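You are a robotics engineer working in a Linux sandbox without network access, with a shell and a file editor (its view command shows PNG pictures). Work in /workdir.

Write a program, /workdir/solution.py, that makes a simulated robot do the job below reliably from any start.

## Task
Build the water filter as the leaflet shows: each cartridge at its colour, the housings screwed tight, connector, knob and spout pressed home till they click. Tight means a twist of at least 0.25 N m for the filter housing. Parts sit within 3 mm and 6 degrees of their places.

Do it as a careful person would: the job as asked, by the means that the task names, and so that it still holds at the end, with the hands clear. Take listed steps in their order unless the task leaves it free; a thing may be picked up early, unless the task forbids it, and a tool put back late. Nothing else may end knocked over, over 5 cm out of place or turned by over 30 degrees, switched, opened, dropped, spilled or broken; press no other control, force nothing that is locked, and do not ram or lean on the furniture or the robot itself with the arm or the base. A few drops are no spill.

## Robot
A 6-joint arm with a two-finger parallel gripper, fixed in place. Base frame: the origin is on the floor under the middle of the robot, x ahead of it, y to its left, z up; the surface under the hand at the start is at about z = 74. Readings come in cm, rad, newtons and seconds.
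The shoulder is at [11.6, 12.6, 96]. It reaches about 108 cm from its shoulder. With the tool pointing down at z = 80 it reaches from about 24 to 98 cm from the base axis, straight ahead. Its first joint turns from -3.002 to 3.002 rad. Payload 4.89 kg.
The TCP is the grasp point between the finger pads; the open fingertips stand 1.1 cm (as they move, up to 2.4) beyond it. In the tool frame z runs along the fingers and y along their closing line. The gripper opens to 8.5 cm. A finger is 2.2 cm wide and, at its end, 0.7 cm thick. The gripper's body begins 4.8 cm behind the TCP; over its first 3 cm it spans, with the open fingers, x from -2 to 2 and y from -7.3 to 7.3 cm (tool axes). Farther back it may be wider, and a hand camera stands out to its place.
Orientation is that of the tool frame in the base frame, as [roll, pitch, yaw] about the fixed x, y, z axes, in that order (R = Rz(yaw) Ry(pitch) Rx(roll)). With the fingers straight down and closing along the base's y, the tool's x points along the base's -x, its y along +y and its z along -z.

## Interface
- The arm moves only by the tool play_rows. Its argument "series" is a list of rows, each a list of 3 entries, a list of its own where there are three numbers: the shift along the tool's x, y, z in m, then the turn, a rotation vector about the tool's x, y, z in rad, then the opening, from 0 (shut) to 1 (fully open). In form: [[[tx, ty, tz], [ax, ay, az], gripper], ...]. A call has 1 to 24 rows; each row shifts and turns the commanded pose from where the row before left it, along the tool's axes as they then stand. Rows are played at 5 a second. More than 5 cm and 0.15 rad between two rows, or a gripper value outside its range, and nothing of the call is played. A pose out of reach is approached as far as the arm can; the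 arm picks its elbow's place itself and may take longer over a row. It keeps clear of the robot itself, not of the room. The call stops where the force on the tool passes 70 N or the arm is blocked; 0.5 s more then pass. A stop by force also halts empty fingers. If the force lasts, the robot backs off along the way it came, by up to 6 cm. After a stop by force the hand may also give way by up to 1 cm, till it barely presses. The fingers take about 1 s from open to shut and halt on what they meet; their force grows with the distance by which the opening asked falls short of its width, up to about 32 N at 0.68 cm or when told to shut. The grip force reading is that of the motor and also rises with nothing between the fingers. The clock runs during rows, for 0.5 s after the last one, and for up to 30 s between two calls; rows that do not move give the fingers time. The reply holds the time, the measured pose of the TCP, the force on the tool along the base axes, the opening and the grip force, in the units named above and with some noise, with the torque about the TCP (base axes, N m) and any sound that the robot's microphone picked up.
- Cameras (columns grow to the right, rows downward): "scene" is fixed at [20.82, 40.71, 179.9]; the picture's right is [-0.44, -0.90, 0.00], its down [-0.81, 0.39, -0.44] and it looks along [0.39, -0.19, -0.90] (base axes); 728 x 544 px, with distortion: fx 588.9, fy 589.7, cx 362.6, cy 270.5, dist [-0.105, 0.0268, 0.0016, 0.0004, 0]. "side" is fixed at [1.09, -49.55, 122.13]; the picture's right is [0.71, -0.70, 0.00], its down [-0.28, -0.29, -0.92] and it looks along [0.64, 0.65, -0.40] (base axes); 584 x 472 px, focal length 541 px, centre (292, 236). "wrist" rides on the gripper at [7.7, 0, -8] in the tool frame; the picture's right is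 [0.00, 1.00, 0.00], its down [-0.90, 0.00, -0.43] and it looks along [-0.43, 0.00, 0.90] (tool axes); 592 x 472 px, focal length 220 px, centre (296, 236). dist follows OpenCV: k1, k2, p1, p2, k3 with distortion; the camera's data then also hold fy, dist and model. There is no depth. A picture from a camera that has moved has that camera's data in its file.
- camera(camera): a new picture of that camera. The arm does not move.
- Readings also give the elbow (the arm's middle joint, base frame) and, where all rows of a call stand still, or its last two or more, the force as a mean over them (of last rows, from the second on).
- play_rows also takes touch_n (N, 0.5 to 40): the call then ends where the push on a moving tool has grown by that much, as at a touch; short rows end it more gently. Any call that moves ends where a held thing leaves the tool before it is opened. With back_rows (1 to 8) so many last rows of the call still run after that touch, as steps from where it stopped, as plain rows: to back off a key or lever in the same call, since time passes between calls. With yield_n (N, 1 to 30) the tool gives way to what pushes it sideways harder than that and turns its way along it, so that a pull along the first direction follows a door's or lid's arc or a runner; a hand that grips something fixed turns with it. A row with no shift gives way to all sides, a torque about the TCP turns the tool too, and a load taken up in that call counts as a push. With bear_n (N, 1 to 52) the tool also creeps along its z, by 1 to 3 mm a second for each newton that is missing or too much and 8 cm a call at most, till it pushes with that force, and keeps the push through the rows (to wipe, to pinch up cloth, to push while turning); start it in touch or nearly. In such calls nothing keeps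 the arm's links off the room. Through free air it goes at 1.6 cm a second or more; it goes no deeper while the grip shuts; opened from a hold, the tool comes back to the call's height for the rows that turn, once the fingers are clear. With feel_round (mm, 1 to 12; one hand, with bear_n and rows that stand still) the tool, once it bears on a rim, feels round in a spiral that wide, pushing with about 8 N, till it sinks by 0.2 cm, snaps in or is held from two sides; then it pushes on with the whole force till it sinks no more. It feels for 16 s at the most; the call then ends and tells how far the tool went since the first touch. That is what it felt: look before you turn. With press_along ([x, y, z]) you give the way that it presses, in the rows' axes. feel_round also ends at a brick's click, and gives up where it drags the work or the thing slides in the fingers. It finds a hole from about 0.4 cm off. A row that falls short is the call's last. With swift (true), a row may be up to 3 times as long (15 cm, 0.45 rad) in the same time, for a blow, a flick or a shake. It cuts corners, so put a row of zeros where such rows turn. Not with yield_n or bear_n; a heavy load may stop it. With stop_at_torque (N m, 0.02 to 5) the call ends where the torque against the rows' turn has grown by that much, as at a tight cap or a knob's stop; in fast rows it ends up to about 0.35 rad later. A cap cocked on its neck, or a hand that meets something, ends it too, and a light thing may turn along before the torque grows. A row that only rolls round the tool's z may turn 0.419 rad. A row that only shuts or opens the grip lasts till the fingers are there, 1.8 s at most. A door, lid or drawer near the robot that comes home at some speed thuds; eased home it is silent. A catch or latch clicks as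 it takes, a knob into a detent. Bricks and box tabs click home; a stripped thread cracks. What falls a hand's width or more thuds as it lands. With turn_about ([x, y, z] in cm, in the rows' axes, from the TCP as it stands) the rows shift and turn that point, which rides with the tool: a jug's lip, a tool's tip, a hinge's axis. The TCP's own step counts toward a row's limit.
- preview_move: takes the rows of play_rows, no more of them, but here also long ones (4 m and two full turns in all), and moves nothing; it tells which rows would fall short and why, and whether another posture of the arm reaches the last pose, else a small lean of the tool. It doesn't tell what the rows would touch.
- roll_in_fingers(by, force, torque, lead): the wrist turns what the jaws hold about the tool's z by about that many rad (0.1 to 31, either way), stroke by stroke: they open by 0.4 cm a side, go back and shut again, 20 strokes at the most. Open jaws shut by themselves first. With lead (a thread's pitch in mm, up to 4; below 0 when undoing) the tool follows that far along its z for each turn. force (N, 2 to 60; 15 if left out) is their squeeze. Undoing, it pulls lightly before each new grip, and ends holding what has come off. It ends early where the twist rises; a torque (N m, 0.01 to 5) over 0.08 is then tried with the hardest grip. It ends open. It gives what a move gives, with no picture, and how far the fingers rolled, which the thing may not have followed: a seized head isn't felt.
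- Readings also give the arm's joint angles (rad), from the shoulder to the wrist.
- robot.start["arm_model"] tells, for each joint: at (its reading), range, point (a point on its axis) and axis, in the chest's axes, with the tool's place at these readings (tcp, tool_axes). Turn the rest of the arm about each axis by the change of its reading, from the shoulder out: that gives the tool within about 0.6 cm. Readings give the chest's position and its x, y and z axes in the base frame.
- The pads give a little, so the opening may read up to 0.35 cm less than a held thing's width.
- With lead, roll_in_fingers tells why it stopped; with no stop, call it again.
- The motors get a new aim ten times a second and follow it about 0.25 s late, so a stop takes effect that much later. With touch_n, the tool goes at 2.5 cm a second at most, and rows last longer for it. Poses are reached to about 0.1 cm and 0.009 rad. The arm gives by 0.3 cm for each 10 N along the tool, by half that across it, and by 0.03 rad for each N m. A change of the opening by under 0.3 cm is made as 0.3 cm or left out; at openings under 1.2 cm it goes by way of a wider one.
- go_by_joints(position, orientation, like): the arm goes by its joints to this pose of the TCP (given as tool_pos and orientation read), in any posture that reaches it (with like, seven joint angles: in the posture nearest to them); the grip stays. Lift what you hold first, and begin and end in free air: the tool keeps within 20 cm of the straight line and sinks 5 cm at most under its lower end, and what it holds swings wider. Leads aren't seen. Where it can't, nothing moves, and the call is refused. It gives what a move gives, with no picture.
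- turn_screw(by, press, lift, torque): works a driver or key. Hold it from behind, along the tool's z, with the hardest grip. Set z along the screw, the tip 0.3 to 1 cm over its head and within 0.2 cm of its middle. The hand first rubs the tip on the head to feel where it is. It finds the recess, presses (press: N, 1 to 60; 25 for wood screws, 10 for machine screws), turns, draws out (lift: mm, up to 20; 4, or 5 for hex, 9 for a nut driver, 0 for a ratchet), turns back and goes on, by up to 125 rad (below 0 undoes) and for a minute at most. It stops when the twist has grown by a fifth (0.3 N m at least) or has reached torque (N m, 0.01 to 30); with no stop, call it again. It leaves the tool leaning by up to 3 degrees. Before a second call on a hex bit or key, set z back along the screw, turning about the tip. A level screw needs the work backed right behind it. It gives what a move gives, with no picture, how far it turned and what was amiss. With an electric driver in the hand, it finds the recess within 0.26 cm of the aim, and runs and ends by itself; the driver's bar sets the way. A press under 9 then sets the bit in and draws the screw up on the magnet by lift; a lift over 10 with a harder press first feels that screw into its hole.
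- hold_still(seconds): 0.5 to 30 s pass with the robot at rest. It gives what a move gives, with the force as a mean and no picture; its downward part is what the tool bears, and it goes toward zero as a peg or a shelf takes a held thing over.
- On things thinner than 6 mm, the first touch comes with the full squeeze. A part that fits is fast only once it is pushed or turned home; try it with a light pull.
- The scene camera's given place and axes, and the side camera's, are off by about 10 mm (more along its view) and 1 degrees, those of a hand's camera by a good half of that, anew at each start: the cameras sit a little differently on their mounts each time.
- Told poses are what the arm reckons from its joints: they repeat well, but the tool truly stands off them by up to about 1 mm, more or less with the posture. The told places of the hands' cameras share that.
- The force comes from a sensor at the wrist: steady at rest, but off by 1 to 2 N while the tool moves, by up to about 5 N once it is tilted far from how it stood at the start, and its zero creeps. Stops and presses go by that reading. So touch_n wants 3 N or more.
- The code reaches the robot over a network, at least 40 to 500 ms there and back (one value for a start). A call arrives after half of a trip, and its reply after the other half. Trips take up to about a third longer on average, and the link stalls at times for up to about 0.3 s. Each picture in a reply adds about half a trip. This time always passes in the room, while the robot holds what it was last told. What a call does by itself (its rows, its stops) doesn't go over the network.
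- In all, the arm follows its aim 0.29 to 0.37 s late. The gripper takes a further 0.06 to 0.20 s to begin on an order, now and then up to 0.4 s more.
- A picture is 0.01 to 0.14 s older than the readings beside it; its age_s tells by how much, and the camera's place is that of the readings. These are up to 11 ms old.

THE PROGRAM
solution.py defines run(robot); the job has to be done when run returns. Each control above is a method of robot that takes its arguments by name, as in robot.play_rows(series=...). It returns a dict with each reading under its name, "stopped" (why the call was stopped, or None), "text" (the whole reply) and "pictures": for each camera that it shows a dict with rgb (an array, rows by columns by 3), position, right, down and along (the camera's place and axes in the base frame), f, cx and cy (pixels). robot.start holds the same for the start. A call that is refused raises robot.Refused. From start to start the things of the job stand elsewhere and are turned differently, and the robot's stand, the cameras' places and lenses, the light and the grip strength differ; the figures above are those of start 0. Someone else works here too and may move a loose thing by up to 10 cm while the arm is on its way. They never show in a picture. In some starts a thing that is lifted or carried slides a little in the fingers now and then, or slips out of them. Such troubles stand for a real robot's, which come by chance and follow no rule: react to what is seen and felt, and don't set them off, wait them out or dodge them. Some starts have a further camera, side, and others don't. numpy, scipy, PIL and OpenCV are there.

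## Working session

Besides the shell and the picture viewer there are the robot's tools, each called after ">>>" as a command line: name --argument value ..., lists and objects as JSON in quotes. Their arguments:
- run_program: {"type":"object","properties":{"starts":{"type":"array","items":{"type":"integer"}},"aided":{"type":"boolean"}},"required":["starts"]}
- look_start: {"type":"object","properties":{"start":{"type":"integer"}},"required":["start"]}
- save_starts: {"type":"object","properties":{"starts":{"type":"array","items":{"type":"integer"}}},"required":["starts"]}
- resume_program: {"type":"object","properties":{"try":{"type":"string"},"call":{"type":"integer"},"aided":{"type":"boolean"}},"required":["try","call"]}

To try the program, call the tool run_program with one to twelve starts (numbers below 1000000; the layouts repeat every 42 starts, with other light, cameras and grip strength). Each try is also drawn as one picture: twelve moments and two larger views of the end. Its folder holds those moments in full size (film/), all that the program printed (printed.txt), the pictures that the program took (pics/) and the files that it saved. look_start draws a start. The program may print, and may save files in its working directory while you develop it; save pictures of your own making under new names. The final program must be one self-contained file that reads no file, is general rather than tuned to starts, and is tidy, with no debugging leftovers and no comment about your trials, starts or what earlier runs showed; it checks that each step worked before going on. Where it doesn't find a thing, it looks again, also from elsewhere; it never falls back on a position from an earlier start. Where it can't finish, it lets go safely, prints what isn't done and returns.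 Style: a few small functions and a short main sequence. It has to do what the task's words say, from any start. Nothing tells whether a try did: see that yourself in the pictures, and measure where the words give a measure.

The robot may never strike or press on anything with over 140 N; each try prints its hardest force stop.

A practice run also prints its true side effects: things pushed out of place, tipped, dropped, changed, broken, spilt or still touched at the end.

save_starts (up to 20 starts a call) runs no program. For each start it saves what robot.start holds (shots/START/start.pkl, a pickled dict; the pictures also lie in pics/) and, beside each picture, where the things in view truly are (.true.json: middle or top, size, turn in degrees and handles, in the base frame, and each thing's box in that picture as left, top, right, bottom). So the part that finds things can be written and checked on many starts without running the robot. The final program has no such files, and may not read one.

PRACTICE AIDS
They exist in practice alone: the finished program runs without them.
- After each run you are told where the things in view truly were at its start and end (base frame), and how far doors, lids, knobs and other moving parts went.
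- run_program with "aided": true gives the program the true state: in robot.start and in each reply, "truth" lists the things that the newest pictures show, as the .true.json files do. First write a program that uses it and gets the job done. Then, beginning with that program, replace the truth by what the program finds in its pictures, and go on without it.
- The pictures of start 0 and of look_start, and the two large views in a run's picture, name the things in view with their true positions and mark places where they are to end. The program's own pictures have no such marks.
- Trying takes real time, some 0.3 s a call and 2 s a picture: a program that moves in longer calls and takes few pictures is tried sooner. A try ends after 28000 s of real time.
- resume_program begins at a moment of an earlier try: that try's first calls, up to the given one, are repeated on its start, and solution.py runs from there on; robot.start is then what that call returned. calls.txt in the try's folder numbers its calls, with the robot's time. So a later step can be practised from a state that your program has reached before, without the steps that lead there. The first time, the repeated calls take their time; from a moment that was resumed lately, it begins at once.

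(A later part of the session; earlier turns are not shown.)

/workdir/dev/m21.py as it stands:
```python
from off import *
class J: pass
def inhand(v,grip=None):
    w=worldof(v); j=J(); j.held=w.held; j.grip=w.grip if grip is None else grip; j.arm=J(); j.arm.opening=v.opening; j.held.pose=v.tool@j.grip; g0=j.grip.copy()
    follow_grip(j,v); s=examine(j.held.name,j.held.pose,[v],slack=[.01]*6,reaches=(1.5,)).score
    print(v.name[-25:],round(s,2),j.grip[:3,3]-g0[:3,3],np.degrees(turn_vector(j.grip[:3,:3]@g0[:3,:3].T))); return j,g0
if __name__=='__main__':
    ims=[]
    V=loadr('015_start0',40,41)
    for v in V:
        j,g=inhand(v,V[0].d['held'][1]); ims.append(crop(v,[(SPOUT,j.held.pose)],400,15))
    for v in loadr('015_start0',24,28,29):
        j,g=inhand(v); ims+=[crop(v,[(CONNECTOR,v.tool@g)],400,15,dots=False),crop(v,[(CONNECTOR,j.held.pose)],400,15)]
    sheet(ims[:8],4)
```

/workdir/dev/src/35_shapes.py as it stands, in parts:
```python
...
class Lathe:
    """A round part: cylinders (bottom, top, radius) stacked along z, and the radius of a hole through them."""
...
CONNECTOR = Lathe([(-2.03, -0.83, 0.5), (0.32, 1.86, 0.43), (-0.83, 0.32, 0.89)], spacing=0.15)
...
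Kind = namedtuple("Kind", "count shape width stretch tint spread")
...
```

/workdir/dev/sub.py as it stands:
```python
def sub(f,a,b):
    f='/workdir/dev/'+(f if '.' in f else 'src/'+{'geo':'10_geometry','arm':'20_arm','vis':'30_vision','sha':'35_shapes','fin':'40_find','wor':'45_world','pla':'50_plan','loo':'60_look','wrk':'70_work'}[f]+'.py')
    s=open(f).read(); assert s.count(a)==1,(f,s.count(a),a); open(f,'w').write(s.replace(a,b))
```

```bash
cd /workdir; cat dev/src/70_work.py; cat dev/hooks.py; cat dev/mk.sh; cat lg.sh; cat dev/sub.py
```

```text
# ---------------------------------------------------------------- handling

def choose_grasp(job, step):
    """Finds a loose part of the step's kind and a way to take it. Returns the grasp and close pictures of the part."""
    world, awkward = job.world, []
    for _ in range(8):
        loose = [part for part in world.parts if part.name == step.name and not part.fitted and part not in awkward]
        if not loose:
            if awkward and not world.missing(step.name):
                raise Setback(f"the {step.name} lies where it can't be gripped")
            search_everywhere(job)
            continue
        home = apply(world.frames["base"], step.home)
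        part = min(loose, key=lambda part: (np.linalg.norm(part.place - home) > 5, abs(part.axis[2]) < 0.7, np.linalg.norm(part.place - SHOULDER)))
        views = inspect(job, part)
        if views:
            grasp = plan_grasp(world, part, step)
            if grasp.tool is not None:
                return grasp, views
            awkward.append(part)
    raise Setback(f"the {step.name} was not found")


def holding(job):
    return job.held is not None and job.arm.opening > KINDS[job.held.name].width - 0.4


def check_hold(job):
    if not holding(job):
        raise Setback(f"the {job.held.name} slipped out of the fingers")


def draw_out(job, way):
    """Lifts the held part, but lets go of it where it is stuck."""
    stuck, name = job.arm.feel(shifted(job.arm.aim, way), 10), job.held.name
    check_hold(job)
    if stuck:
        let_go(job)
        raise Setback(f"the {name} is stuck")


def pick(job, grasp, views):
    arm, part, width = job.arm, grasp.part, KINDS[grasp.part.name].width
    arm.asked = min(width + grasp.gap, FULL_OPENING)
    job.travel(drawn_in(shifted(grasp.tool, HOVER * Z)))
    view, covers = job.snap(), job.world.covers(part.place, part)
    slack = (0.1, 0.1, 0.04, 0.01, 0.01, 0.01)
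    seen = examine(part.name, part.pose, views + [view], covers, slack, (4, 3, 2, 1.5))
    if colour_match(part.name, seen.pose, [view]) < 0.15 or examine(part.name, seen.pose, [view], covers, slack, (3, 2)).score < 0.2:
        raise Setback(f"the {part.name} is no longer there")
    change = seen.pose @ inverse(part.pose)
    goal, frame = change @ grasp.tool, change @ grasp.tool @ grasp.grip
    arm.settle(shifted(goal, min(HOVER - 1, part.shape.radius * 2 + 1) * Z))
    if arm.feel(shifted(goal, -0.22 * Z * (part.shape is SEAL)), 4) and np.linalg.norm(arm.pose[:3, 3] - goal[:3, 3]) > 0.3:
        raise Setback(f"the fingers met something on their way to the {part.name}")
    arm.grip(max(width - 1.2, 0))
    if abs(arm.opening - width) > 0.4:
        raise Setback(f"the fingers did not get the {part.name}")
    job.held, job.grip = part, inverse(arm.pose) @ frame
    job.grip[1, 3] = grasp.grip[1, 3]
    draw_out(job, 2.5 * (seen.axis if part.shape is SPOUT else Z))


def tool_for(job, frame, above=0.0):
    """The tool pose that puts the held part at a frame, or some way above it."""
    return shifted(frame @ inverse(job.grip), above * Z)


def let_go(job, rise=HOVER):
    arm, part = job.arm, job.held
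    part.pose = arm.pose @ job.grip
    arm.grip(KINDS[part.name].width + 0.9)
    job.held = None
    arm.move(shifted(arm.aim, 0.5 * Z), drawn_in(shifted(arm.aim, rise * Z)))


def set_down(job, goal):
    """Sets the held part on the table."""
    job.travel(tool_for(job, goal, 4))
    check_hold(job)
    follow_grip(job, job.snap())
    job.arm.move(tool_for(job, goal, 0.8))
    job.arm.feel(tool_for(job, goal, -0.6), 3, 0.2)
    check_hold(job)
    let_go(job)


def fetch(job, step):
    """Ends with a part in the hand, held so that it can go to its seat."""
    for _ in range(4):
        grasp, views = choose_grasp(job, step)
        pick(job, grasp, views)
        if grasp.seats:
            job.seat = inverse(job.world.frames["base"]) @ grasp.goal
            return
        set_down(job, grasp.goal)
    raise Setback(f"the {step.name} could not be turned upright")


# ---------------------------------------------------------------- fitting the parts

def line_up(job, step):
    """Brings the held part just over its seat, by what the camera sees of both. Returns the seat's pose."""
    frames = job.world.frames
    for above, go in ((step.lead + 5, job.travel), (step.lead + 1.2, job.arm.move)):
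        go(tool_for(job, frames["base"] @ job.seat, above))
        check_hold(job)
        view = job.snap()
        follow_grip(job, view)
        if not follow_base(job, [view]):
            refind_base(job)
            job.travel(tool_for(job, frames["base"] @ job.seat, step.lead + 5))
        tool = tool_for(job, frames["base"] @ job.seat)
        if body_clearance(job.world, tool, job.held) < 0.2 or not reachable(tool):
            raise Setback(f"the {step.name} has turned in the fingers")
    job.arm.settle(tool_for(job, frames["base"] @ job.seat, step.lead + 0.4))
    return frames["base"] @ job.seat


def short_of(job, goal):
    """How far the held part stands above a pose."""
    return (job.arm.pose @ job.grip)[2, 3] - goal[2, 3]


def insert(job, step, goal, spiral):
    """Lowers the held part into its seat, and presses it till it clicks where it is that kind. Returns whether it is home."""
    arm, clicks = job.arm, job.arm.clicks
    met = arm.feel(tool_for(job, goal, step.lead - 0.8), 4, 0.2)
    check_hold(job)
    if step.push and not met:
        arm.feel(tool_for(job, goal), 4, 0.3)
    if step.push or met and short_of(job, goal) > step.lead - 0.55:
        arm.play([arm.aim] * 4, bear_n=step.push or 6, feel_round=spiral, press_along=(-arm.aim[2, :3]).tolist())
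    if step.push:
        return arm.clicks > clicks
    if short_of(job, goal) > 0.25 or not met:
        arm.feel(shifted(arm.aim, -(short_of(job, goal) + 0.3) * Z), 4, 0.4)
    check_hold(job)
    return short_of(job, goal) < 0.35


def drop_seal(job, goal):
    """Hooks the seal's far side over the neck, and lowers it till the inner finger nearly touches the rim."""
    outward = unit((goal[:3, 3] - tool_for(job, goal)[:3, 3]) * [1, 1, 0])
    dipped = pose(goal[:3, 3] - 0.4 * Z, turn(0.12 * np.cross(Z, outward)) @ goal[:3, :3])
    job.arm.settle(tool_for(job, shifted(dipped, 0.08 * outward), 0.7))
    job.arm.feel(tool_for(job, shifted(dipped, 0.08 * outward), 0.15), 3, 0.2)
    job.arm.feel(tool_for(job, dipped, -0.2), 3, 0.1)


def seat(job, step):
    """Puts the held part in its seat, lining it up anew where it does not go in."""
    if step.name == "seal":
        return drop_seal(job, line_up(job, step))
    for spiral in (3, 4, 5):
        goal = line_up(job, step)
        if insert(job, step, goal, spiral):
            return
        draw_out(job, max(step.lead + 1 - short_of(job, goal), 1) * Z)
    raise Setback(f"the {step.name} did not go home")


def grip_housing(job, place, roll):
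    """Turns the open hand to one end of its range, and takes a housing by its top. Returns the twist that reads idle."""
    arm = job.arm
    arm.grip(KINDS["housing"].width + 1.0)
    arm.move(rolled(place + 4.0 * Z, -Z, roll_of(arm.aim)))
    arm.roll(roll - roll_of(arm.aim), 0.41)
    idle = arm.twist
    arm.grip(0)
    if abs(arm.opening - KINDS["housing"].width) > 0.4:
        raise Setback("the fingers did not get the housing")
    return idle


def tighten(job, idle):
    """Turns slowly till the housing resists, then in small steps. Returns whether it is tight, or the wrist at its end."""
    arm, met = job.arm, False
    for _ in range(40):
        if arm.twist - idle > TIGHT or roll_of(arm.pose) > 2.8:
            break
        met = met or arm.twist - idle > 0.15
        if met:
            arm.roll(0.02, 0.03, bear_n=12)
        else:
            met = bool(arm.roll(min(0.7, 2.85 - roll_of(arm.pose)), 0.03, bear_n=12, stop_at_torque=0.15))
    return arm.twist - idle > TIGHT


def screw(job, place):
    """Screws down a housing that stands on its neck, stroke by stroke. Where it binds early, it is undone again."""
    arm, turned, tight = job.arm, 0.0, False
    while not tight and turned < 2 * THREAD_TURN:
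        idle = grip_housing(job, place - min(turned, THREAD_TURN) * THREAD_PITCH / (2 * np.pi) * Z, -2.8)
        quick = min(5.6, THREAD_TURN - 1.5 - turned)
        if quick < 1 or arm.roll(quick, 0.35, bear_n=6, stop_at_torque=0.2) or quick < 5:
            tight = tighten(job, idle)
        turned += roll_of(arm.pose) + 2.8
    if tight and turned > 0.7 * THREAD_TURN:
        return arm.grip(KINDS["housing"].width + 1.0)
    for _ in range(int(turned / 5.6) + 1 if tight else 0):
        grip_housing(job, place, 2.8)
        arm.roll(-5.6, 0.35)
    raise Setback("the housing did not take its thread")


def fit_part(job, step):
    """Does one step. A click or the twist proves the parts that go fast; the others are checked with the camera."""
    if not job.held:
        fetch(job, step)
    part = job.held
    seat(job, step)
    if step.name == "housing":
        let_go(job, 0.5)
        screw(job, seat_of(job.world, step)[:3, 3])
        job.arm.move(shifted(job.arm.aim, HOVER * Z))
    else:
        let_go(job)
    view = job.snap()
    if step.push or step.name == "housing":
        part.pose, part.fitted = job.world.frames["base"] @ pose(step.home, job.seat[:3, :3]), step
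        follow_base(job, [view], (0.3, 0.3, 0.05, 0.001, 0.001, 0.03), (8, 6, 4, 3, 2, 1.5))
    elif confirm(job, step, part, [view]):
        part.fitted = step
    else:
        raise Setback(f"the {step.name} does not sit right")


def put_aside(job):
    """Stands the held part on the bench, or the spout in its holder."""
    part, frame = job.held, job.arm.pose @ job.grip
    place = apply(job.world.frames["spout board"], SPOUT_HOLDER) if part.shape is SPOUT else bench(job.world, part) - part.shape.bottom * Z
    set_down(job, pose(place, swing(frame[:3, 2], Z) @ frame[:3, :3]))


def recover(job):
    """Frees the hand after a setback. A part that is still held is put aside, and one that was lost is looked for."""
    arm, part, place = job.arm, job.held, job.arm.pose[:3, 3] * [1, 1, 0] + TABLE * Z
    arm.grip(arm.asked)
    if not holding(job):
        job.held = None
        job.world.parts = [other for other in job.world.parts if other is not part]
        arm.grip(arm.opening + 1.0)
    arm.move(drawn_in(shifted(arm.aim, 3 * Z)))
    if job.held and part.shape is not SPOUT:
        put_aside(job)
    elif part and not job.held:
        search_near(job, place)
        audit(job)


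def open_steps(job):
    return [step for step in STEPS if not any(part.fitted is step for part in job.world.parts)]


def build(job):
    """Takes the steps in their order, with several attempts at each."""
    failures, upset, checked = 0, False, False
    while open_steps(job):
        try:
            if upset:
                recover(job)
            if open_steps(job)[0].name == "housing" and not checked:
                audit(job)
                checked = True
            fit_part(job, open_steps(job)[0])
            failures, upset = 0, False
        except (Setback, job.robot.Refused):
            failures, upset = failures + 1, True
            if failures > 6:
                raise


def withdraw(job):
    """Puts down what the hand still holds, and takes the hand away from the work."""
    if holding(job):
        put_aside(job)
    if job.surveyed:
        job.travel(pose(apply(job.world.frames["base"], [0, -12, 30]), hand_down(0)))


def run(robot):
    job = Job(robot)
    for stage in ((take_stock, build), (withdraw,)):
        try:
            for work in stage:
                work(job)
        except (Setback, robot.Refused) as reason:
            print(f"Stopped because {reason}.")
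    left = open_steps(job)
    print(f"Not done: {', '.join(step.name for step in left)}." if left else "The filter is built.")


import pickle, time, traceback, functools
np.set_printoptions(suppress=True, linewidth=200)
LOG=open('log.txt','w'); JOB=[None]; SHOT=[0]; TAG=['']; CAM=[{}]
def fmt(x):
    if isinstance(x,np.ndarray): return '['+' '.join(f'{v:.2f}' for v in x.ravel())+']'
    return f'{x:.2f}' if isinstance(x,(float,np.floating)) else str(x)
def log(*a): print(*map(fmt,a),file=LOG,flush=True)
def now(): return JOB[0].arm.reply['t']
def loc(p): return apply(inverse(JOB[0].world.frames['base']),p)
def deg(a,b): return float(np.degrees(angle_between(a,b)))
TRUE={'housing':'filter housing','seal':'housing seal','spout':'filter spout'}
def true_of(part):
    L=[t for t in CAM[0].get('truth') or [] if TRUE.get(part.name,part.name) in t['name']]
    if not L: return ''
    c=apply(part.pose,[0,-2.8,8]) if part.name=='spout' else part.place
    t=min(L,key=lambda t:np.linalg.norm(np.array(t['centre'])-c))
    return 'err'+fmt((c-t['centre'])@JOB[0].world.frames['base'][:3,:3])+f" t{deg(part.axis,Z):.0f}/{t['tilt']}"
def wrap(name,after=None,before=None,cls=None):
    f=getattr(cls,name) if cls else globals()[name]
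    @functools.wraps(f)
    def g(*a,**k):
        old=TAG[0]
        if not cls: TAG[0]=name
        pre=before(*a,**k) if before else None
        try: r=f(*a,**k)
        except Setback as e:
            if not getattr(e,'told',0): e.told=1; log(now(),'SETBACK',name,e); print(int(now()),str(e)[:70])
            raise
        finally: TAG[0]=old
        if after: after(r,pre,*a,**k)
        return r
    setattr(cls,name,g) if cls else globals().__setitem__(name,g)
def saved(v,pre,job):
    SHOT[0]+=1; p=dict(CAM[0]['pictures']['wrist']); p['rgb']=cv2.imencode('.png',p['rgb'])[1]
    w=job.world
    pickle.dump(dict(pic=p,mount=job.mount,tool=job.arm.pose,opening=job.arm.opening,truth=CAM[0].get('truth'),new=1,t=now(),frames=w.frames,
        parts=[(q.name,q.pose,bool(q.fitted)) for q in w.parts],held=job.held and (w.parts.index(job.held),job.grip)),open(f'v{SHOT[0]:03d}_{TAG[0]}.pkl','wb'))
HELD=[None,0]
ERR=open('err.txt','w')
def played(r,pre,arm,poses,**k):
    print(arm.reply['t'],TAG[0],len(poses),*k,bool(r),fmt(poses[-1][:3,3]-pre[:3,3]),fmt(arm.pose[:3,3]-poses[-1][:3,3]),(turn_vector(arm.pose[:3,:3]@poses[-1][:3,:3].T)*1000).round(0),file=ERR,flush=True)
    job=JOB[0]; CAM[0]=dict(CAM[0],truth=arm.reply.get('truth'))
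    if job and job.held and arm.reply.get('truth'):
        part=job.held; c=apply(arm.pose@job.grip,[0,-2.8,8] if part.name=='spout' else [0,0,0]); L=[t for t in arm.reply['truth'] if TRUE.get(part.name,part.name) in t['name']]
        if L:
            t=min(L,key=lambda t:np.linalg.norm(np.array(t['centre'])-c)); q=apply(inverse(arm.pose),np.array(t['centre']))
            if HELD[0] is part and np.linalg.norm(q-HELD[1])>0.3: log(arm.reply['t'],'SLID',TAG[0],part.name,q-HELD[1],'tilt',t['tilt'],'/',deg((arm.pose@job.grip)[:3,2],Z),'w',arm.opening,'down',-arm.pose[2,:3])
            HELD[:]=part,q
    elif job and not job.held: HELD[0]=None
    if k and (r or 'touch_n' not in k or TAG[0] in('insert',)) or r:
        p=arm.reply; extra=[l[:(28 if "changed by as much" in l else 150)] for l in p['text'].split('\n') if l and not l.startswith(('t:','tool_pos','orient','contact','wrist_t','opening','gripper_f','joint','elbow','chest','mean f'))]
        log('   ',p['t'],TAG[0],*[f'{a[:5]}={b}' for a,b in k.items() if a!='press_along'],'at',loc(arm.pose[:3,3]),'F',np.array(p['contact_force']),'Tz',p['wrist_torque'][2],'w',p['opening'],*extra)
wrap('__init__',lambda r,p,job,robot:JOB.__setitem__(0,job),cls=Job); wrap('snap',saved,cls=Job); wrap('play',played,lambda arm,*a,**k:arm.aim,cls=Arm)
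wrap('calibrate',lambda r,p,job,*a:log(now(),'cal',r[1],job.mount[:3,3]))
wrap('take_stock',lambda r,p,job:log(now(),'stock',job.mount[:3,3],list(job.world.frames),*[f'{q.name[:4]}{q.score:.2f}' for q in job.world.parts]))
wrap('inspect',lambda r,p,job,part:log(now(),f'#{SHOT[0]} inspect',part.name,bool(r),loc(part.place),'moved',part.place-p,true_of(part)),lambda job,part:part.place.copy())
wrap('plan_grasp',lambda g,p,w,part,st:log(now(),'grasp',round(time.process_time()-p),'s cost',g.cost,*([] if g.tool is None else ['slant',np.degrees(np.arctan2(g.grip[0,2],-g.grip[2,2])),'lean',deg(g.tool[:3,2],-Z),'gap',g.gap,'seats',g.seats,'roll',roll_of(g.tool)])),lambda *a:time.process_time())
wrap('pick',lambda r,p,job,g,v:log(now(),'picked w',job.arm.opening,'f',job.arm.reply['gripper_force'],job.grip[:3,3]-g.grip[:3,3]))
SCORE=[0]
def ex(name,guess,views,*a,_f=examine,**k):
    r=_f(name,guess,views,*a,**k); SCORE.append(r); return r
examine=ex
def fg(r,p,job,view): log(now(),f'#{SHOT[0]} inhand',SCORE[p[1]].score,max(q.score for q in SCORE[p[1]+1:]),job.grip[:3,3]-p[0][:3,3],'deg',deg(job.grip[:3,2],p[0][:3,2]),true_of(job.held))
wrap('follow_grip',fg,lambda job,view:(job.grip.copy(),len(SCORE)))
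MATCH=[0]
def ft(*a,_f=fit,**k):
    r=_f(*a,**k); MATCH[0]=r[1]; return r
fit=ft
wrap('follow_base',lambda r,p,job,*a,**k:log(now(),'base',float(MATCH[0]),(inverse(p)@job.world.frames['base'])[:3,3],np.degrees(bearing((inverse(p)@job.world.frames['base'])[:3,0]))),lambda job,*a,**k:job.world.frames['base'])
wrap('insert',lambda r,p,job,st,goal,sp:log(now(),'inserted' if r else 'NOT INSERTED','short',short_of(job,goal),((job.arm.pose@job.grip)[:3,3]-goal[:3,3])[:2]))
wrap('sits_right',lambda r,p,job,st,part,v:log(now(),f'#{SHOT[0]}','SITS' if r else 'SITS NOT',st.name,SCORE[-1].score,loc(SCORE[-1].place)-st.home,'deg',deg(SCORE[-1].axis,Z),true_of(part)))
wrap('fit_part',lambda r,p,job,st:log(now(),'DONE',st.name,true_of([q for q in job.world.parts if q.fitted is st][0]),'\n'))
for n in ('audit','draw_out','put_aside','find_base','survey','search_near','search_everywhere','refind_base','recover','set_down','screw','drop_seal','line_up','let_go','choose_grasp','fetch'):
    wrap(n,None,(lambda n:lambda *a,**k:log(now(),n) if n not in('choose_grasp','fetch','let_go','line_up','draw_out') else None)(n))
_run=run
class Spy:
    def __init__(s,r): s.r=r
    def __getattr__(s,n): return getattr(s.r,n)
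    def camera(s,**k): CAM[0]=s.r.camera(**k); return CAM[0]
def run(robot):
    robot=Spy(robot)
    try: _run(robot); print('end',int(now()),'cpu',int(time.process_time()))
    except Exception: log(traceback.format_exc()); print(traceback.format_exc()[-300:])
#!/bin/bash
# mk.sh [experiment]: dev build with logging hooks
cd /workdir; cat dev/src/*.py $@ dev/hooks.py > solution.py; python3 -c "import ast;ast.parse(open('solution.py').read())"; python3 -m pyflakes solution.py 2>/dev/null | head
#!/bin/bash
# lg.sh run start from to : compact log between sim times
awk -v a=$3 -v b=$4 '$1+0>=a && $1+0<=b' runs/$1_start$2/log.txt | grep -v -E "^[0-9.]+ base 0.[5-9]|^$" | sed 's/stopped in row [0-9]*: the force.*/STOP/; s/the tool went since the first touch/went/; s/stopped in row [0-9]*: it sank.*/SANK/; s/stopped in row [0-9]*: the torque.*/TORQ/' | cut -c1-${5:-150}
def sub(f,a,b):
    f='/workdir/dev/'+(f if '.' in f else 'src/'+{'geo':'10_geometry','arm':'20_arm','vis':'30_vision','sha':'35_shapes','fin':'40_find','wor':'45_world','pla':'50_plan','loo':'60_look','wrk':'70_work'}[f]+'.py')
    s=open(f).read(); assert s.count(a)==1,(f,s.count(a),a); open(f,'w').write(s.replace(a,b))
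```

```bash
cd /workdir; ls; ls runs | tail -14; ls runs/016_start9 | head -20; cat dev/off.py; cat dev/m25.py; cat dev/m23.py; cat dev/m22.py
```

```text
dev
last.sh
lg.sh
pics
runs
sheet.py
shots
solution.py
start0
tab.py
tab2.py
util.py
vs.py
015_start31
015_start5
016_start0
016_start1
016_start10
016_start11
016_start2
016_start3
016_start4
016_start5
016_start6
016_start7
016_start8
016_start9
calls.txt
err.txt
film
film.png
log.txt
pics
printed.txt
solution.py
v001_find_base.pkl
v002_calibrate.pkl
v003_calibrate.pkl
v004_calibrate.pkl
v005_survey.pkl
v006_survey.pkl
v007_survey.pkl
v008_survey.pkl
v009_survey.pkl
v010_survey.pkl
v011_survey.pkl
v012_survey.pkl
import sys,glob,pickle,os
sys.path.insert(0,'/workdir')
for f in sorted(glob.glob('/workdir/dev/src/*.py')): exec(open(f).read())
np.set_printoptions(suppress=True,precision=3,linewidth=170)
def loadv(f):
    d=pickle.load(open(f,'rb')); p=dict(d['pic']); p['rgb']=cv2.imdecode(p['rgb'],1)
    v=View(p,d['tool'],d['mount'] if 'new' in d else inverse(d['tool'])@camera_pose(p)@d['mount'],d['opening']); v.truth=d.get('truth'); v.off=d.get('off'); v.name=f; v.d=d; return v
def loadr(run,*ns): return [loadv(glob.glob(f'/workdir/runs/{run}/v{n:03d}_*.pkl')[0]) for n in ns]
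def tru(v,name,near=None):
    L=[t for t in v.truth if name in t['name']]
    if near is not None: L.sort(key=lambda t:np.linalg.norm(np.array(t['centre'])-near))
    return L
def onz(v,px,z):
    d=v.pose[:3,:3]@np.r_[(np.array(px)-v.centre)/v.focal,1]; return v.eye+d*(z-v.eye[2])/d[2]
def tri(vs,pxs):
    A=np.zeros((3,3));b=np.zeros(3)
    for v,px in zip(vs,pxs):
        d=unit(v.pose[:3,:3]@np.r_[(np.array(px)-v.centre)/v.focal,1]); M=np.eye(3)-np.outer(d,d); A+=M; b+=M@v.eye
    return np.linalg.solve(A,b)
def crop(v,items,size=400,pad=12,dots=True,gamma=.7):
    P=[apply(f,s.outline(apply(inverse(f),v.eye))[0]) for s,f in items]; P=np.vstack(P); px=v.project(P)
    c=(px.max(0)+px.min(0))/2; h=(px.max(0)-px.min(0)).max()/2+pad; k=size/(2*h)
    M=np.array([[k,0,size/2-k*c[0]],[0,k,size/2-k*c[1]]])
    im=cv2.warpAffine((255*(v.rgb/255.)**gamma).astype('u1'),M,(size,size),flags=cv2.INTER_CUBIC)[:,:,::-1].copy()
    if dots:
        for p,ok in zip(px,v.shows(P)):
            if ok: cv2.circle(im,tuple(np.round((M@np.r_[p,1])*16).astype(int).tolist()),14,(0,255,255),-1,cv2.LINE_AA,4)
    return im
def sheet(ims,cols,out='/workdir/pics/a.png'):
    ims=list(ims)
    while len(ims)%cols: ims.append(ims[0]*0)
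    cv2.imwrite(out,np.vstack([np.hstack(ims[i:i+cols]) for i in range(0,len(ims),cols)]))
def dimfit(make,p0,sd,cases,slack,reaches=(4,3,2,2,1.5,1.5,1.2)):
    """cases: list of [frame, views]; alternates pose and dimensions jointly by finite differences"""
    p=np.array(p0,float); sd=np.array(sd,float); f0=[c[0].copy() for c in cases]; tot=np.zeros(len(p)+6*len(cases))
    S=np.diag(1/np.square(np.r_[sd,np.concatenate([c[2] if len(c)>2 else slack for c in cases])]))
    from scipy.spatial import cKDTree
    for reach in reaches:
        sh=make(p); shs=[make(p+0.01*e) for e in np.eye(len(p))]; O=[];W=[];J=[]
        for ci,c in enumerate(cases):
            f=c[0]
            for v in c[1]:
                eye=apply(inverse(f),v.eye); P,T,Ou,pol=sh.outline(eye); seen=v.shows(apply(f,P))
                if seen.sum()<5: continue
                o,w,sl=edge_equations(sh,f,v,reach); P=P[seen]; mv=sl[:,:3]@f[:3,:3]
                j=np.zeros((len(o),len(tot))); j[:,len(p)+6*ci:len(p)+6*ci+6]=sl[:,:6]
                for k,s2 in enumerate(shs):
                    P2,T2=s2.outline(eye)[:2]; d,ix=cKDTree(np.c_[P2,T2]).query(np.c_[P,T[seen]]); D=P2[ix]-P; D-=T2[ix]*(D*T2[ix]).sum(1)[:,None]
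                    j[:,k]=np.where(np.linalg.norm(D,axis=1)<0.025,(D*mv).sum(1)/0.01,0)
                O.append(o);W.append(w);J.append(j)
        O,W,J=map(np.concatenate,(O,W,J)); ch=np.zeros(len(tot))
        for sc in np.array([1,.5,.3,.3])*reach:
            t=.5*W/(1+((O-J@ch)/sc)**2)**2; H=J.T@(J*t[:,None])+S; ch=np.linalg.solve(H,J.T@(t*O)-S@tot)
        tot+=ch; p=p+ch[:len(p)]
        for ci,c in enumerate(cases):
            d=ch[len(p)+6*ci:][:6]; c[0]=pose(c[0][:3,3]+d[:3],turn(d[3:])@c[0][:3,:3])
    print('dims',p,'sd',np.sqrt(np.diag(np.linalg.inv(H)))[:len(p)],'match',round(np.mean(W*(abs(O-J@ch)<.9)),2))
    return p
def loadrun(d,pat='*'): return [loadv(f) for f in sorted(glob.glob(f'{d}/v*_{pat}.pkl'))]
def rundir(s): return sorted(glob.glob(f'/workdir/runs/*_start{s}'))[-1]
def truths(V):
    T={}
    for v in V:
        for t in v.truth or []: T[(t['name'],tuple(t['centre']))]=t
    return list(T.values())
def basepose(T):
    b=[t for t in T if 'base' in t['name']][0]; return pose([*b['centre'][:2],TABLE],turn(np.radians(b['yaw'])*Z))
def mosaic(V,F,x0,x1,y0,y1,k,z=0.5):
    xs,ys=np.meshgrid(np.arange(x0,x1,1/k),np.arange(y1,y0,-1/k)); P=apply(F,np.stack([xs,ys,0*xs+z],-1))
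    best=np.full(xs.shape,1e9); out=np.zeros((*xs.shape,3),'u1')
    for v in V:
        px=v.project(P); d=np.linalg.norm(P-v.eye,axis=-1)+1e9*~(v.shows(P)&(px[...,1]<400)); m=d<best; best[m]=d[m]
        out[m]=(255*sample(v.image,px)**1.5).clip(0,255).astype('u1')[m]
    return out[:,:,::-1].copy()
def survey(s):
    V=loadrun(rundir(s)); T=truths(V); B=basepose(T)
    B=fit(Wire(*NECK_RIMS,*SMALL_RIMS),B,V[:4],[1,1,.15,.003,.003,.05],(3,2,1.5,1.5))[0]
    return V,T,B
def rel(B,f):
    r=inverse(B)@f; return np.r_[r[:3,3],np.degrees(bearing(r[:3,0]))].round(2)
def draw(v,items,gamma=.8):
    im=(255*(v.rgb/255.)**gamma).astype('u1')[:,:,::-1].copy()
    for s,f in items:
        P=apply(f,s.outline(apply(inverse(f),v.eye))[0])
        for p in v.project(P)[v.shows(P)]: cv2.circle(im,tuple(np.round(p*16).astype(int).tolist()),12,(0,0,255),-1,cv2.LINE_AA,4)
    return im
_S={}
def survey(s):
    if s in _S: return _S[s]
    V=loadrun(rundir(s)); T=truths(V); B=basepose(T)
    B,m,mount=fit(Wire(*NECK_RIMS,*SMALL_RIMS),B,V,[1,1,.15,.003,.003,.05],(5,4,4,3,3,2,1.5,1.5),V[0].d['mount'])
    return V,T,B
NAME={'filter housing':'housing','housing seal':'seal','hose connector':'connector','spout collar':'collar','filter spout':'spout'}
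def kindof(t):
    n=t['name']; return NAME.get(n,'cap' if 'cap' in n else n)
def furnish(V,B):
    w=World(); w.frames['base']=B; yaws=np.arange(-.4,.41,.025)
    for n,lo,hi in (('seal board',(-45,-15),(-20,25)),('spout board',(20,-15),(45,25)),('leaflet',(-20,6),(20,30)),('basket',(45,-15),(72,25)),('wall',(-80,0),(-46,1))):
        w.frames[n]=find_wire(FURNISHINGS[n][0],V,Plan(B,lo,hi,.4),yaws)[0]
    return w
def scene(s):
    V,T,B=survey(s); f=f'/tmp/w{s}.pkl'
    if os.path.exists(f): w=World(); w.frames=pickle.load(open(f,'rb'))
    else: w=furnish(V,B); pickle.dump(w.frames,open(f,'wb'))
    for v in V: v.table=table_tint(w,v)
    o=B[:3,3]-basepose(T)[:3,3]
    G=[(kindof(t),np.array(t['centre'])+o,t['tilt']) for t in T if 'base' not in t['name']]+[('knob',apply(w.frames['spout board'],[-5,-1,1.9]),0)]
    return V,G,w
def worldof(v):
    w=World(); w.frames=v.d['frames']; w.parts=[]
    for n,p,f in v.d['parts']: q=Part(n,p); q.fitted=f; w.parts.append(q)
    w.held=v.d['held'] and w.parts[v.d['held'][0]]; w.grip=v.d['held'] and v.d['held'][1]
    v.table=table_tint(w,v); return w
from m21 import *
for r in ('015_start0','015_start1','015_start3'):
  for f in sorted(glob.glob(f'/workdir/runs/{r}/v*line_up.pkl')):
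    v=loadv(f); w=worldof(v); j=J(); j.held=w.held; j.grip=w.grip; j.arm=J(); j.arm.opening=v.opening; j.arm.pose=v.tool; j.held.pose=v.tool@j.grip; g0=j.grip.copy()
    import time; t=time.time(); follow_grip(j,v); s=examine(j.held.name,j.held.pose,[v],slack=[.01]*6,reaches=(1.5,)).score
    print(f[14:],j.held.name,round(s,2),j.grip[:3,3]-g0[:3,3],np.degrees(turn_vector(j.grip[:3,:3]@g0[:3,:3].T)).round(1),round(time.time()-t,1))
from m22 import *
def cases_of(name,runs):
    out=[]
    for r in runs:
        F=sorted(glob.glob(f'/workdir/runs/{r}/v*.pkl'))
        for k,f in enumerate(F):
            if f.endswith('_pick.pkl'):
                v=loadv(F[k+1]); w=worldof(v)
                if w.held and w.held.name==name:
                    V=[loadv(x) for x in F[k-2:k+1]]; p=worldof(V[2]).parts[v.d['held'][0]]
                    out.append(([p.pose,V,[.3,.3,.3,.1,.1,.1]],[v.tool@w.grip,[v],[.15,.15,.15,.05,.05,.05]]))
    return out
if __name__=='__main__':
    C=cases_of('seal',['015_start1','015_start2','015_start5','015_start31'])
    dimfit(lambda p:Ring(*p),[2.55,.2],[.1,.1],[c[0] for c in C],None)
    dimfit(lambda p:Ring(*p),[2.55,.2],[.1,.1],[c[1] for c in C],None)
    for c in C: print((inverse(c[1][1][0].tool)@c[1][0])[:3,2:].T.ravel())
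    C=cases_of('connector',['015_start0'])
    mk=lambda p:Lathe([(p[0],p[1],p[2]),(p[3],p[4],p[5]),(p[1],p[3],p[6])],spacing=.15)
    P=dimfit(mk,[-1.95,-.83,.47,.35,1.92,.43,.92],[.1,.01,.1,.1,.1,.1,.1],[c[k] for c in C for k in (0,1)],None,(6,5,4,3,2,2,1.5,1.5))
    sheet([show(v,mk(P),c[k][0],400) for c in C for k in (0,1) for v in c[k][1]],4)
from m21 import *
def show(v,shape,f,size=520,pad=15):
    im=crop(v,[(shape,f)],size,pad,dots=False)
    P,T,O,pol=shape.outline(apply(inverse(f),v.eye)); Pw=apply(f,P); px=v.project(Pw)
    c=(px.max(0)+px.min(0))/2; h=(px.max(0)-px.min(0)).max()/2+pad; k=size/(2*h); ok=v.shows(Pw)
    n,o,s=find_edges(v,Pw[ok],T[ok]@f[:3,:3].T,O[ok]@f[:3,:3].T,pol[ok],3)
    for p,nn,oo,ss in zip(px[ok],n,o,s):
        a=(p-c)*k+size/2; b=(p+nn*oo-c)*k+size/2
        cv2.line(im,tuple((a*16).astype(int).tolist()),tuple((b*16).astype(int).tolist()),(0,0,255),1,cv2.LINE_AA,4)
        cv2.circle(im,tuple((a*16).astype(int).tolist()),18,(0,255,255) if ss>.03 else (255,0,0),-1,cv2.LINE_AA,4)
    return im
if __name__=='__main__':
    V=loadr('015_start0',39,40,41); g=V[1].d['held'][1]; ims=[]
    for v in V[1:]:
        worldof(v); ims.append(show(v,SPOUT,v.tool@g)); p=examine('spout',v.tool@g,[v],slack=[.1,.1,.1,.04,.04,.01],reaches=(7,5,4,3,2,1.5)); print(p.score,colour_match('spout',p.pose,[v]),(inverse(v.tool)@p.pose-g)[:3,3])
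    ims.append(show(v,SPOUT,p.pose))
    sheet(ims,3)
```

View /workdir/start0/pics/000_scene.png

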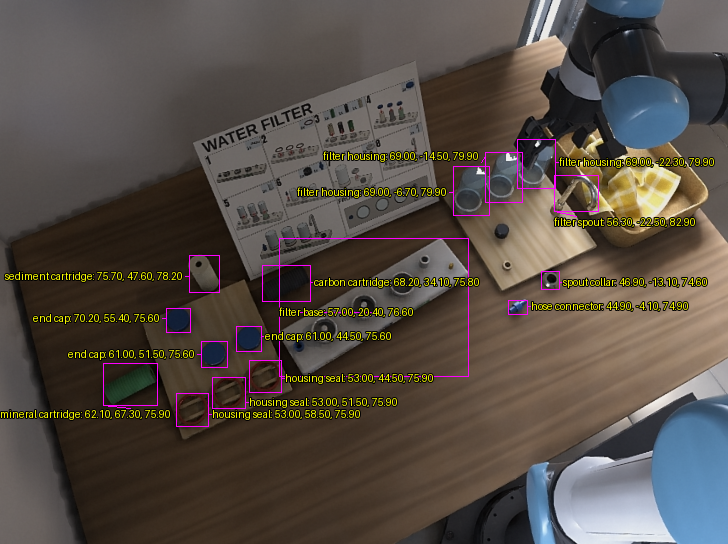

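```bash
cd /workdir/dev
python3 - <<'E'
from sub import sub
sub('sha','CONNECTOR = Lathe([(-2.03, -0.83, 0.5), (0.32, 1.86, 0.43), (-0.83, 0.32, 0.89)], spacing=0.15)','CONNECTOR = Lathe([(-2.0, -0.8, 0.485), (0.3, 1.8, 0.43), (-0.8, 0.3, 0.88)], spacing=0.15)')
sub('sha','Kind(1, CONNECTOR, 1.84, (-0.8, 0.32)','Kind(1, CONNECTOR, 1.8, (-0.8, 0.3)')
E
cd ..; ./lg.sh 016 3 360 470 170; echo; ./lg.sh 016 8 270 420 170
```

```text
    362.90 insert touch=4 at [-11.24 -0.04 12.97] F [-0.10 -1.20 3.40] Tz 0.00 w 4.40
    364.20 insert touch=4 at [-11.22 -0.04 12.96] F [-0.30 -1.30 0.60] Tz 0.02 w 4.40 STOP
364.20 inserted short 0.22 [0.01 0.03]
367.50 #62 SITS cap 0.84 [-0.01 0.07 0.12] deg 1.51 err[0.01 -0.15 -0.14] t0/0
367.50 DONE cap err[0.01 -0.15 -0.14] t0/0 
373.60 #64 inspect cap True [-26.04 8.69 1.59] moved [0.01 0.01 -0.09] err[0.08 -0.00 -0.14] t0/0
373.60 grasp 8 s cost 3.32 slant 0.00 lean 0.00 gap 1.50 seats True roll -0.27
391.10 SETBACK pick the fingers did not get the cap
391.10 recover
400.10 search_near
409.50 #71 inspect cap False [-26.04 8.69 1.59] moved [0.00 0.00 0.00] err[6.28 -1.13 -0.14] t0/0
416.30 #73 inspect cap True [-32.24 9.71 1.61] moved [0.03 0.05 -0.06] err[0.08 -0.10 -0.12] t0/0
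416.30 grasp 7 s cost 3.31 slant -0.00 lean 0.00 gap 1.50 seats True roll 0.06
435.30 picked w 4.40 f 43.40 [0.03 0.00 0.00]
438.80 #75 inhand 0.57 0.72 [-0.09 0.00 0.06] deg 0.82 err[0.03 0.04 -0.21] t1/0
440.60 #76 inhand 0.58 0.77 [0.07 -0.00 -0.07] deg 0.21 err[0.01 -0.04 -0.12] t0/1
    444.50 insert touch=4 at [-2.73 0.07 12.96] F [0.10 -1.00 -0.70] Tz 0.02 w 4.40
    445.70 insert touch=4 at [-2.74 0.10 12.93] F [0.20 -1.30 -0.30] Tz 0.01 w 4.40 STOP
445.70 inserted short 0.06 [0.07 0.05]
449.00 #77 SITS cap 0.81 [-0.05 0.01 0.04] deg 1.25 err[0.04 -0.10 -0.15] t0/0
449.00 DONE cap err[0.04 -0.10 -0.15] t0/0 
455.90 #79 inspect cap True [-26.75 15.08 1.61] moved [-0.01 -0.00 0.01] err[0.09 -0.08 -0.12] t0/0
455.90 grasp 6 s cost 3.32 slant -0.00 lean 0.00 gap 1.50 seats True roll -0.03

277.50 #68 inspect sediment cartridge False [-32.22 6.63 5.30] moved [0.00 0.00 0.00] err[0.02 -0.01 0.01] t0/0
283.50 search_near
293.50 #74 inspect sediment cartridge False [-32.25 6.65 5.30] moved [0.00 0.00 0.00] err[-0.02 -0.00 0.01] t0/0
299.30 search_near
309.60 #80 inspect sediment cartridge False [-32.27 6.62 5.29] moved [0.00 0.00 0.00] err[-0.04 -0.02 -0.00] t0/0
309.60 SETBACK choose_grasp the sediment cartridge was not found
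309.60 recover
320.50 search_near
329.70 #86 inspect sediment cartridge False [-32.25 6.63 5.27] moved [0.00 0.00 0.00] err[-0.01 -0.01 -0.02] t0/0
335.60 search_near
344.70 #92 inspect sediment cartridge False [-32.25 6.63 5.29] moved [0.00 0.00 0.00] err[-0.01 -0.01 -0.01] t0/0
350.60 search_near
359.90 #98 inspect sediment cartridge False [-32.24 6.61 5.28] moved [0.00 0.00 0.00] err[-0.01 -0.04 -0.01] t0/0
366.10 search_near
375.30 #104 inspect sediment cartridge False [-32.22 6.65 5.30] moved [0.00 0.00 0.00] err[0.02 0.01 0.01] t0/0
381.30 search_near
390.40 #110 inspect sediment cartridge False [-32.25 6.64 5.29] moved [0.00 0.00 0.00] err[-0.02 -0.00 -0.00] t0/0
396.30 #112 inspect sediment cartridge True [-32.28 6.63 5.38] moved [-0.00 0.04 0.08] err[-0.04 -0.02 0.09] t1/0
396.30 grasp 1 s cost 0.46 slant 0.00 lean 0.80 gap 1.50 seats True roll 0.09
408.20 picked w 3.74 f 40.70 [-0.00 0.00 0.02]
411.80 #114 inhand 0.58 0.63 [0.02 -0.01 0.03] deg 0.31 err[-0.02 -0.07 0.03] t0/1
413.60 #115 inhand 0.61 0.62 [0.03 -0.01 -0.01] deg 0.31 err[-0.02 -0.04 0.01] t0/0
    417.30 insert touch=4 at [-11.20 -0.01 12.40] F [0.50 0.90 0.10] Tz -0.02 w 3.74 STOP
```

```bash
cd /workdir; ./lg.sh 016 4 760 1060 170
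```

```text
    766.80 screw bear_=6 stop_=0.2 at [5.92 -0.02 12.04] F [-1.60 -8.40 4.50] Tz 0.05 w 5.28
    781.90 screw bear_=12 stop_=0.15 at [5.75 0.02 12.03] F [-5.50 -10.00 12.20] Tz 0.05 w 5.32
    787.50 screw bear_=12 stop_=0.15 at [5.72 0.07 12.00] F [0.50 -6.60 10.80] Tz 0.05 w 5.28
    793.10 screw bear_=12 stop_=0.15 at [5.73 0.16 11.98] F [-1.40 -9.80 11.10] Tz 0.13 w 5.28
    794.30 screw bear_=12 stop_=0.15 at [5.74 0.16 11.98] F [-0.90 -2.20 0.20] Tz -0.14 w 5.28 TORQ
    795.40 screw bear_=12 at [5.74 0.16 11.97] F [-0.90 -2.80 4.30] Tz -0.07 w 5.28
    796.40 screw bear_=12 at [5.74 0.17 11.97] F [-5.00 -2.10 12.20] Tz 0.29 w 5.28
    797.50 screw bear_=12 at [5.74 0.17 11.97] F [-1.70 -3.40 10.20] Tz 0.27 w 5.28
    798.50 screw bear_=12 at [5.74 0.17 11.97] F [-3.10 -3.20 11.70] Tz 0.39 w 5.28
    799.50 screw bear_=12 at [5.74 0.17 11.96] F [-2.20 -3.60 11.30] Tz 0.39 w 5.28
    800.60 screw bear_=12 at [5.74 0.17 11.96] F [-3.40 -3.00 11.90] Tz 0.60 w 5.28
804.40 DONE housing err[0.03 -0.03 -0.06] t0/0 
810.40 #102 inspect knob True [29.06 4.01 1.89] moved [-0.04 -0.04 0.01] 
810.40 grasp 2 s cost 0.63 slant -0.00 lean 0.00 gap 1.50 seats True roll 0.02
824.60 picked w 2.75 f 32.20 [0.04 0.00 -0.02]
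827.60 #104 inhand 0.84 0.84 [-0.01 0.00 0.02] deg 0.70 
829.30 #105 inhand 0.83 0.83 [-0.01 0.00 0.02] deg 0.10 
    832.90 insert touch=4 at [16.02 -1.72 6.64] F [-0.70 -1.50 -0.10] Tz 0.01 w 2.75 STOP
    841.50 insert bear_=25 feel_=3 at [16.00 -1.67 5.57] F [-0.50 -1.10 -0.10] Tz 0.03 w 2.75 went: [0.02, 0.02, -0.13] heard: snap SANK
841.50 inserted short -0.02 [0.08 -0.03]
844.70 DONE knob  
850.50 #108 inspect connector True [29.94 -8.08 0.96] moved [-0.04 0.02 0.05] err[0.11 0.04 -0.00] t89/90
850.50 grasp 1 s cost inf
850.50 SETBACK choose_grasp the connector lies where it can't be gripped
850.50 recover
861.70 #110 inspect connector True [29.96 -8.06 0.87] moved [0.02 -0.02 -0.09] err[0.13 0.07 -0.09] t88/90
861.70 grasp 1 s cost inf
861.70 SETBACK choose_grasp the connector lies where it can't be gripped
861.70 recover
873.00 #112 inspect connector True [29.96 -8.06 0.90] moved [-0.00 0.00 0.03] err[0.12 0.07 -0.06] t87/90
873.00 grasp 1 s cost 17.47 slant -90.00 lean 10.97 gap 1.50 seats False roll 1.08
889.10 picked w 1.77 f 29.10 [-0.07 0.00 0.04]
889.10 set_down
892.80 #114 inhand 0.83 0.86 [-0.03 0.01 0.01] deg 2.82 err[0.13 0.17 -0.03] t93/93
    896.60 set_down touch=3 at [7.75 -21.39 3.34] F [-0.40 -1.40 1.20] Tz 0.03 w 1.77 STOP
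898.00 SLID let_go connector [0.07 -0.49 -0.00] tilt 90 / 90.05 w 2.72 down [0.05 -0.00 1.00]
907.30 #116 inspect connector True [8.28 -21.60 1.06] moved [-0.64 -0.17 0.14] err[-0.11 -0.12 0.08] t107/90
907.30 grasp 1 s cost 17.88 slant -90.00 lean 17.45 gap 1.50 seats False roll -1.77
922.60 picked w 1.77 f 31.30 [-0.01 0.00 -0.02]
922.60 set_down
930.70 #118 inhand 0.42 0.54 [0.29 -0.00 -0.28] deg 1.43 err[-0.15 -0.15 0.44] t89/107
    933.80 set_down touch=3 at [8.05 -20.90 3.56] F [-1.10 -1.40 0.90] Tz 0.03 w 1.77 STOP
944.50 #120 inspect connector True [8.21 -20.75 0.91] moved [0.18 -0.26 -0.56] err[-0.03 -0.05 -0.07] t88/90
944.50 grasp 3 s cost 8.63 slant -42.00 lean 46.85 gap 1.50 seats True roll -1.63
961.60 picked w 1.81 f 30.20 [0.03 0.00 -0.06]
965.20 SLID line_up connector [-11.71 9.53 12.90] tilt 89 / 61.71 w 0.72 down [-0.30 0.28 0.91]
    965.20 line_up at [3.81 -15.07 21.05] F [-1.20 -1.40 -1.00] Tz 0.14 w 0.72 heard: thud stopped in row 14: the held thing left the tool; the commanded pose is now the 
965.20 SETBACK line_up a move was cut short (stopped in row 14: the held thing left the tool; the commanded pose is now the measured one)
965.20 recover
968.80 search_near
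977.80 audit
977.80 refind_base
990.00 #129 inspect connector True [-2.11 -20.52 0.96] moved [-0.01 0.02 -0.08] err[0.06 0.16 -0.03] t90/90
990.00 grasp 1 s cost 11.19 slant -50.00 lean 41.12 gap 1.50 seats True roll 0.69
1005.20 picked w 1.77 f 31.80 [0.03 0.00 0.01]
1010.50 #131 inhand 0.46 0.49 [-0.00 0.00 0.02] deg 0.49 err[-0.01 0.04 0.10] t0/0
1010.50 base 0.42 [0.01 -0.00 0.01] -0.04
1012.20 #132 inhand 0.44 0.56 [-0.04 0.00 2.39] deg 0.23 err[1.39 1.46 -1.39] t0/0
1012.20 base 0.36 [0.00 0.00 0.00] -0.00
1012.20 refind_base
    1028.60 insert touch=4 at [-19.40 -2.81 7.80] F [-1.00 0.00 -0.90] Tz 0.11 w 1.77
    1030.00 insert touch=4 at [-19.39 -2.81 7.41] F [-1.00 0.20 -1.30] Tz 0.11 w 1.77
    1048.20 insert bear_=25 feel_=3 at [-19.39 -3.10 6.07] F [1.00 -2.30 6.50] Tz 0.09 w 1.77 went: [-0.28, 0.01, -0.17]
1048.20 NOT INSERTED short -1.28 [-0.18 0.07]
1052.90 #135 inhand 0.40 0.47 [0.04 0.00 0.01] deg 0.31 err[1.20 1.28 -1.34] t1/0
1054.70 #136 inhand 0.44 0.45 [-0.17 0.01 -0.04] deg 1.42 err[1.33 1.37 -1.12] t1/1
1054.70 base 0.49 [0.00 0.01 0.01] 0.00
    1058.60 insert touch=4 at [-19.44 -2.84 7.73] F [-1.00 -0.60 -0.90] Tz 0.13 w 1.77
```

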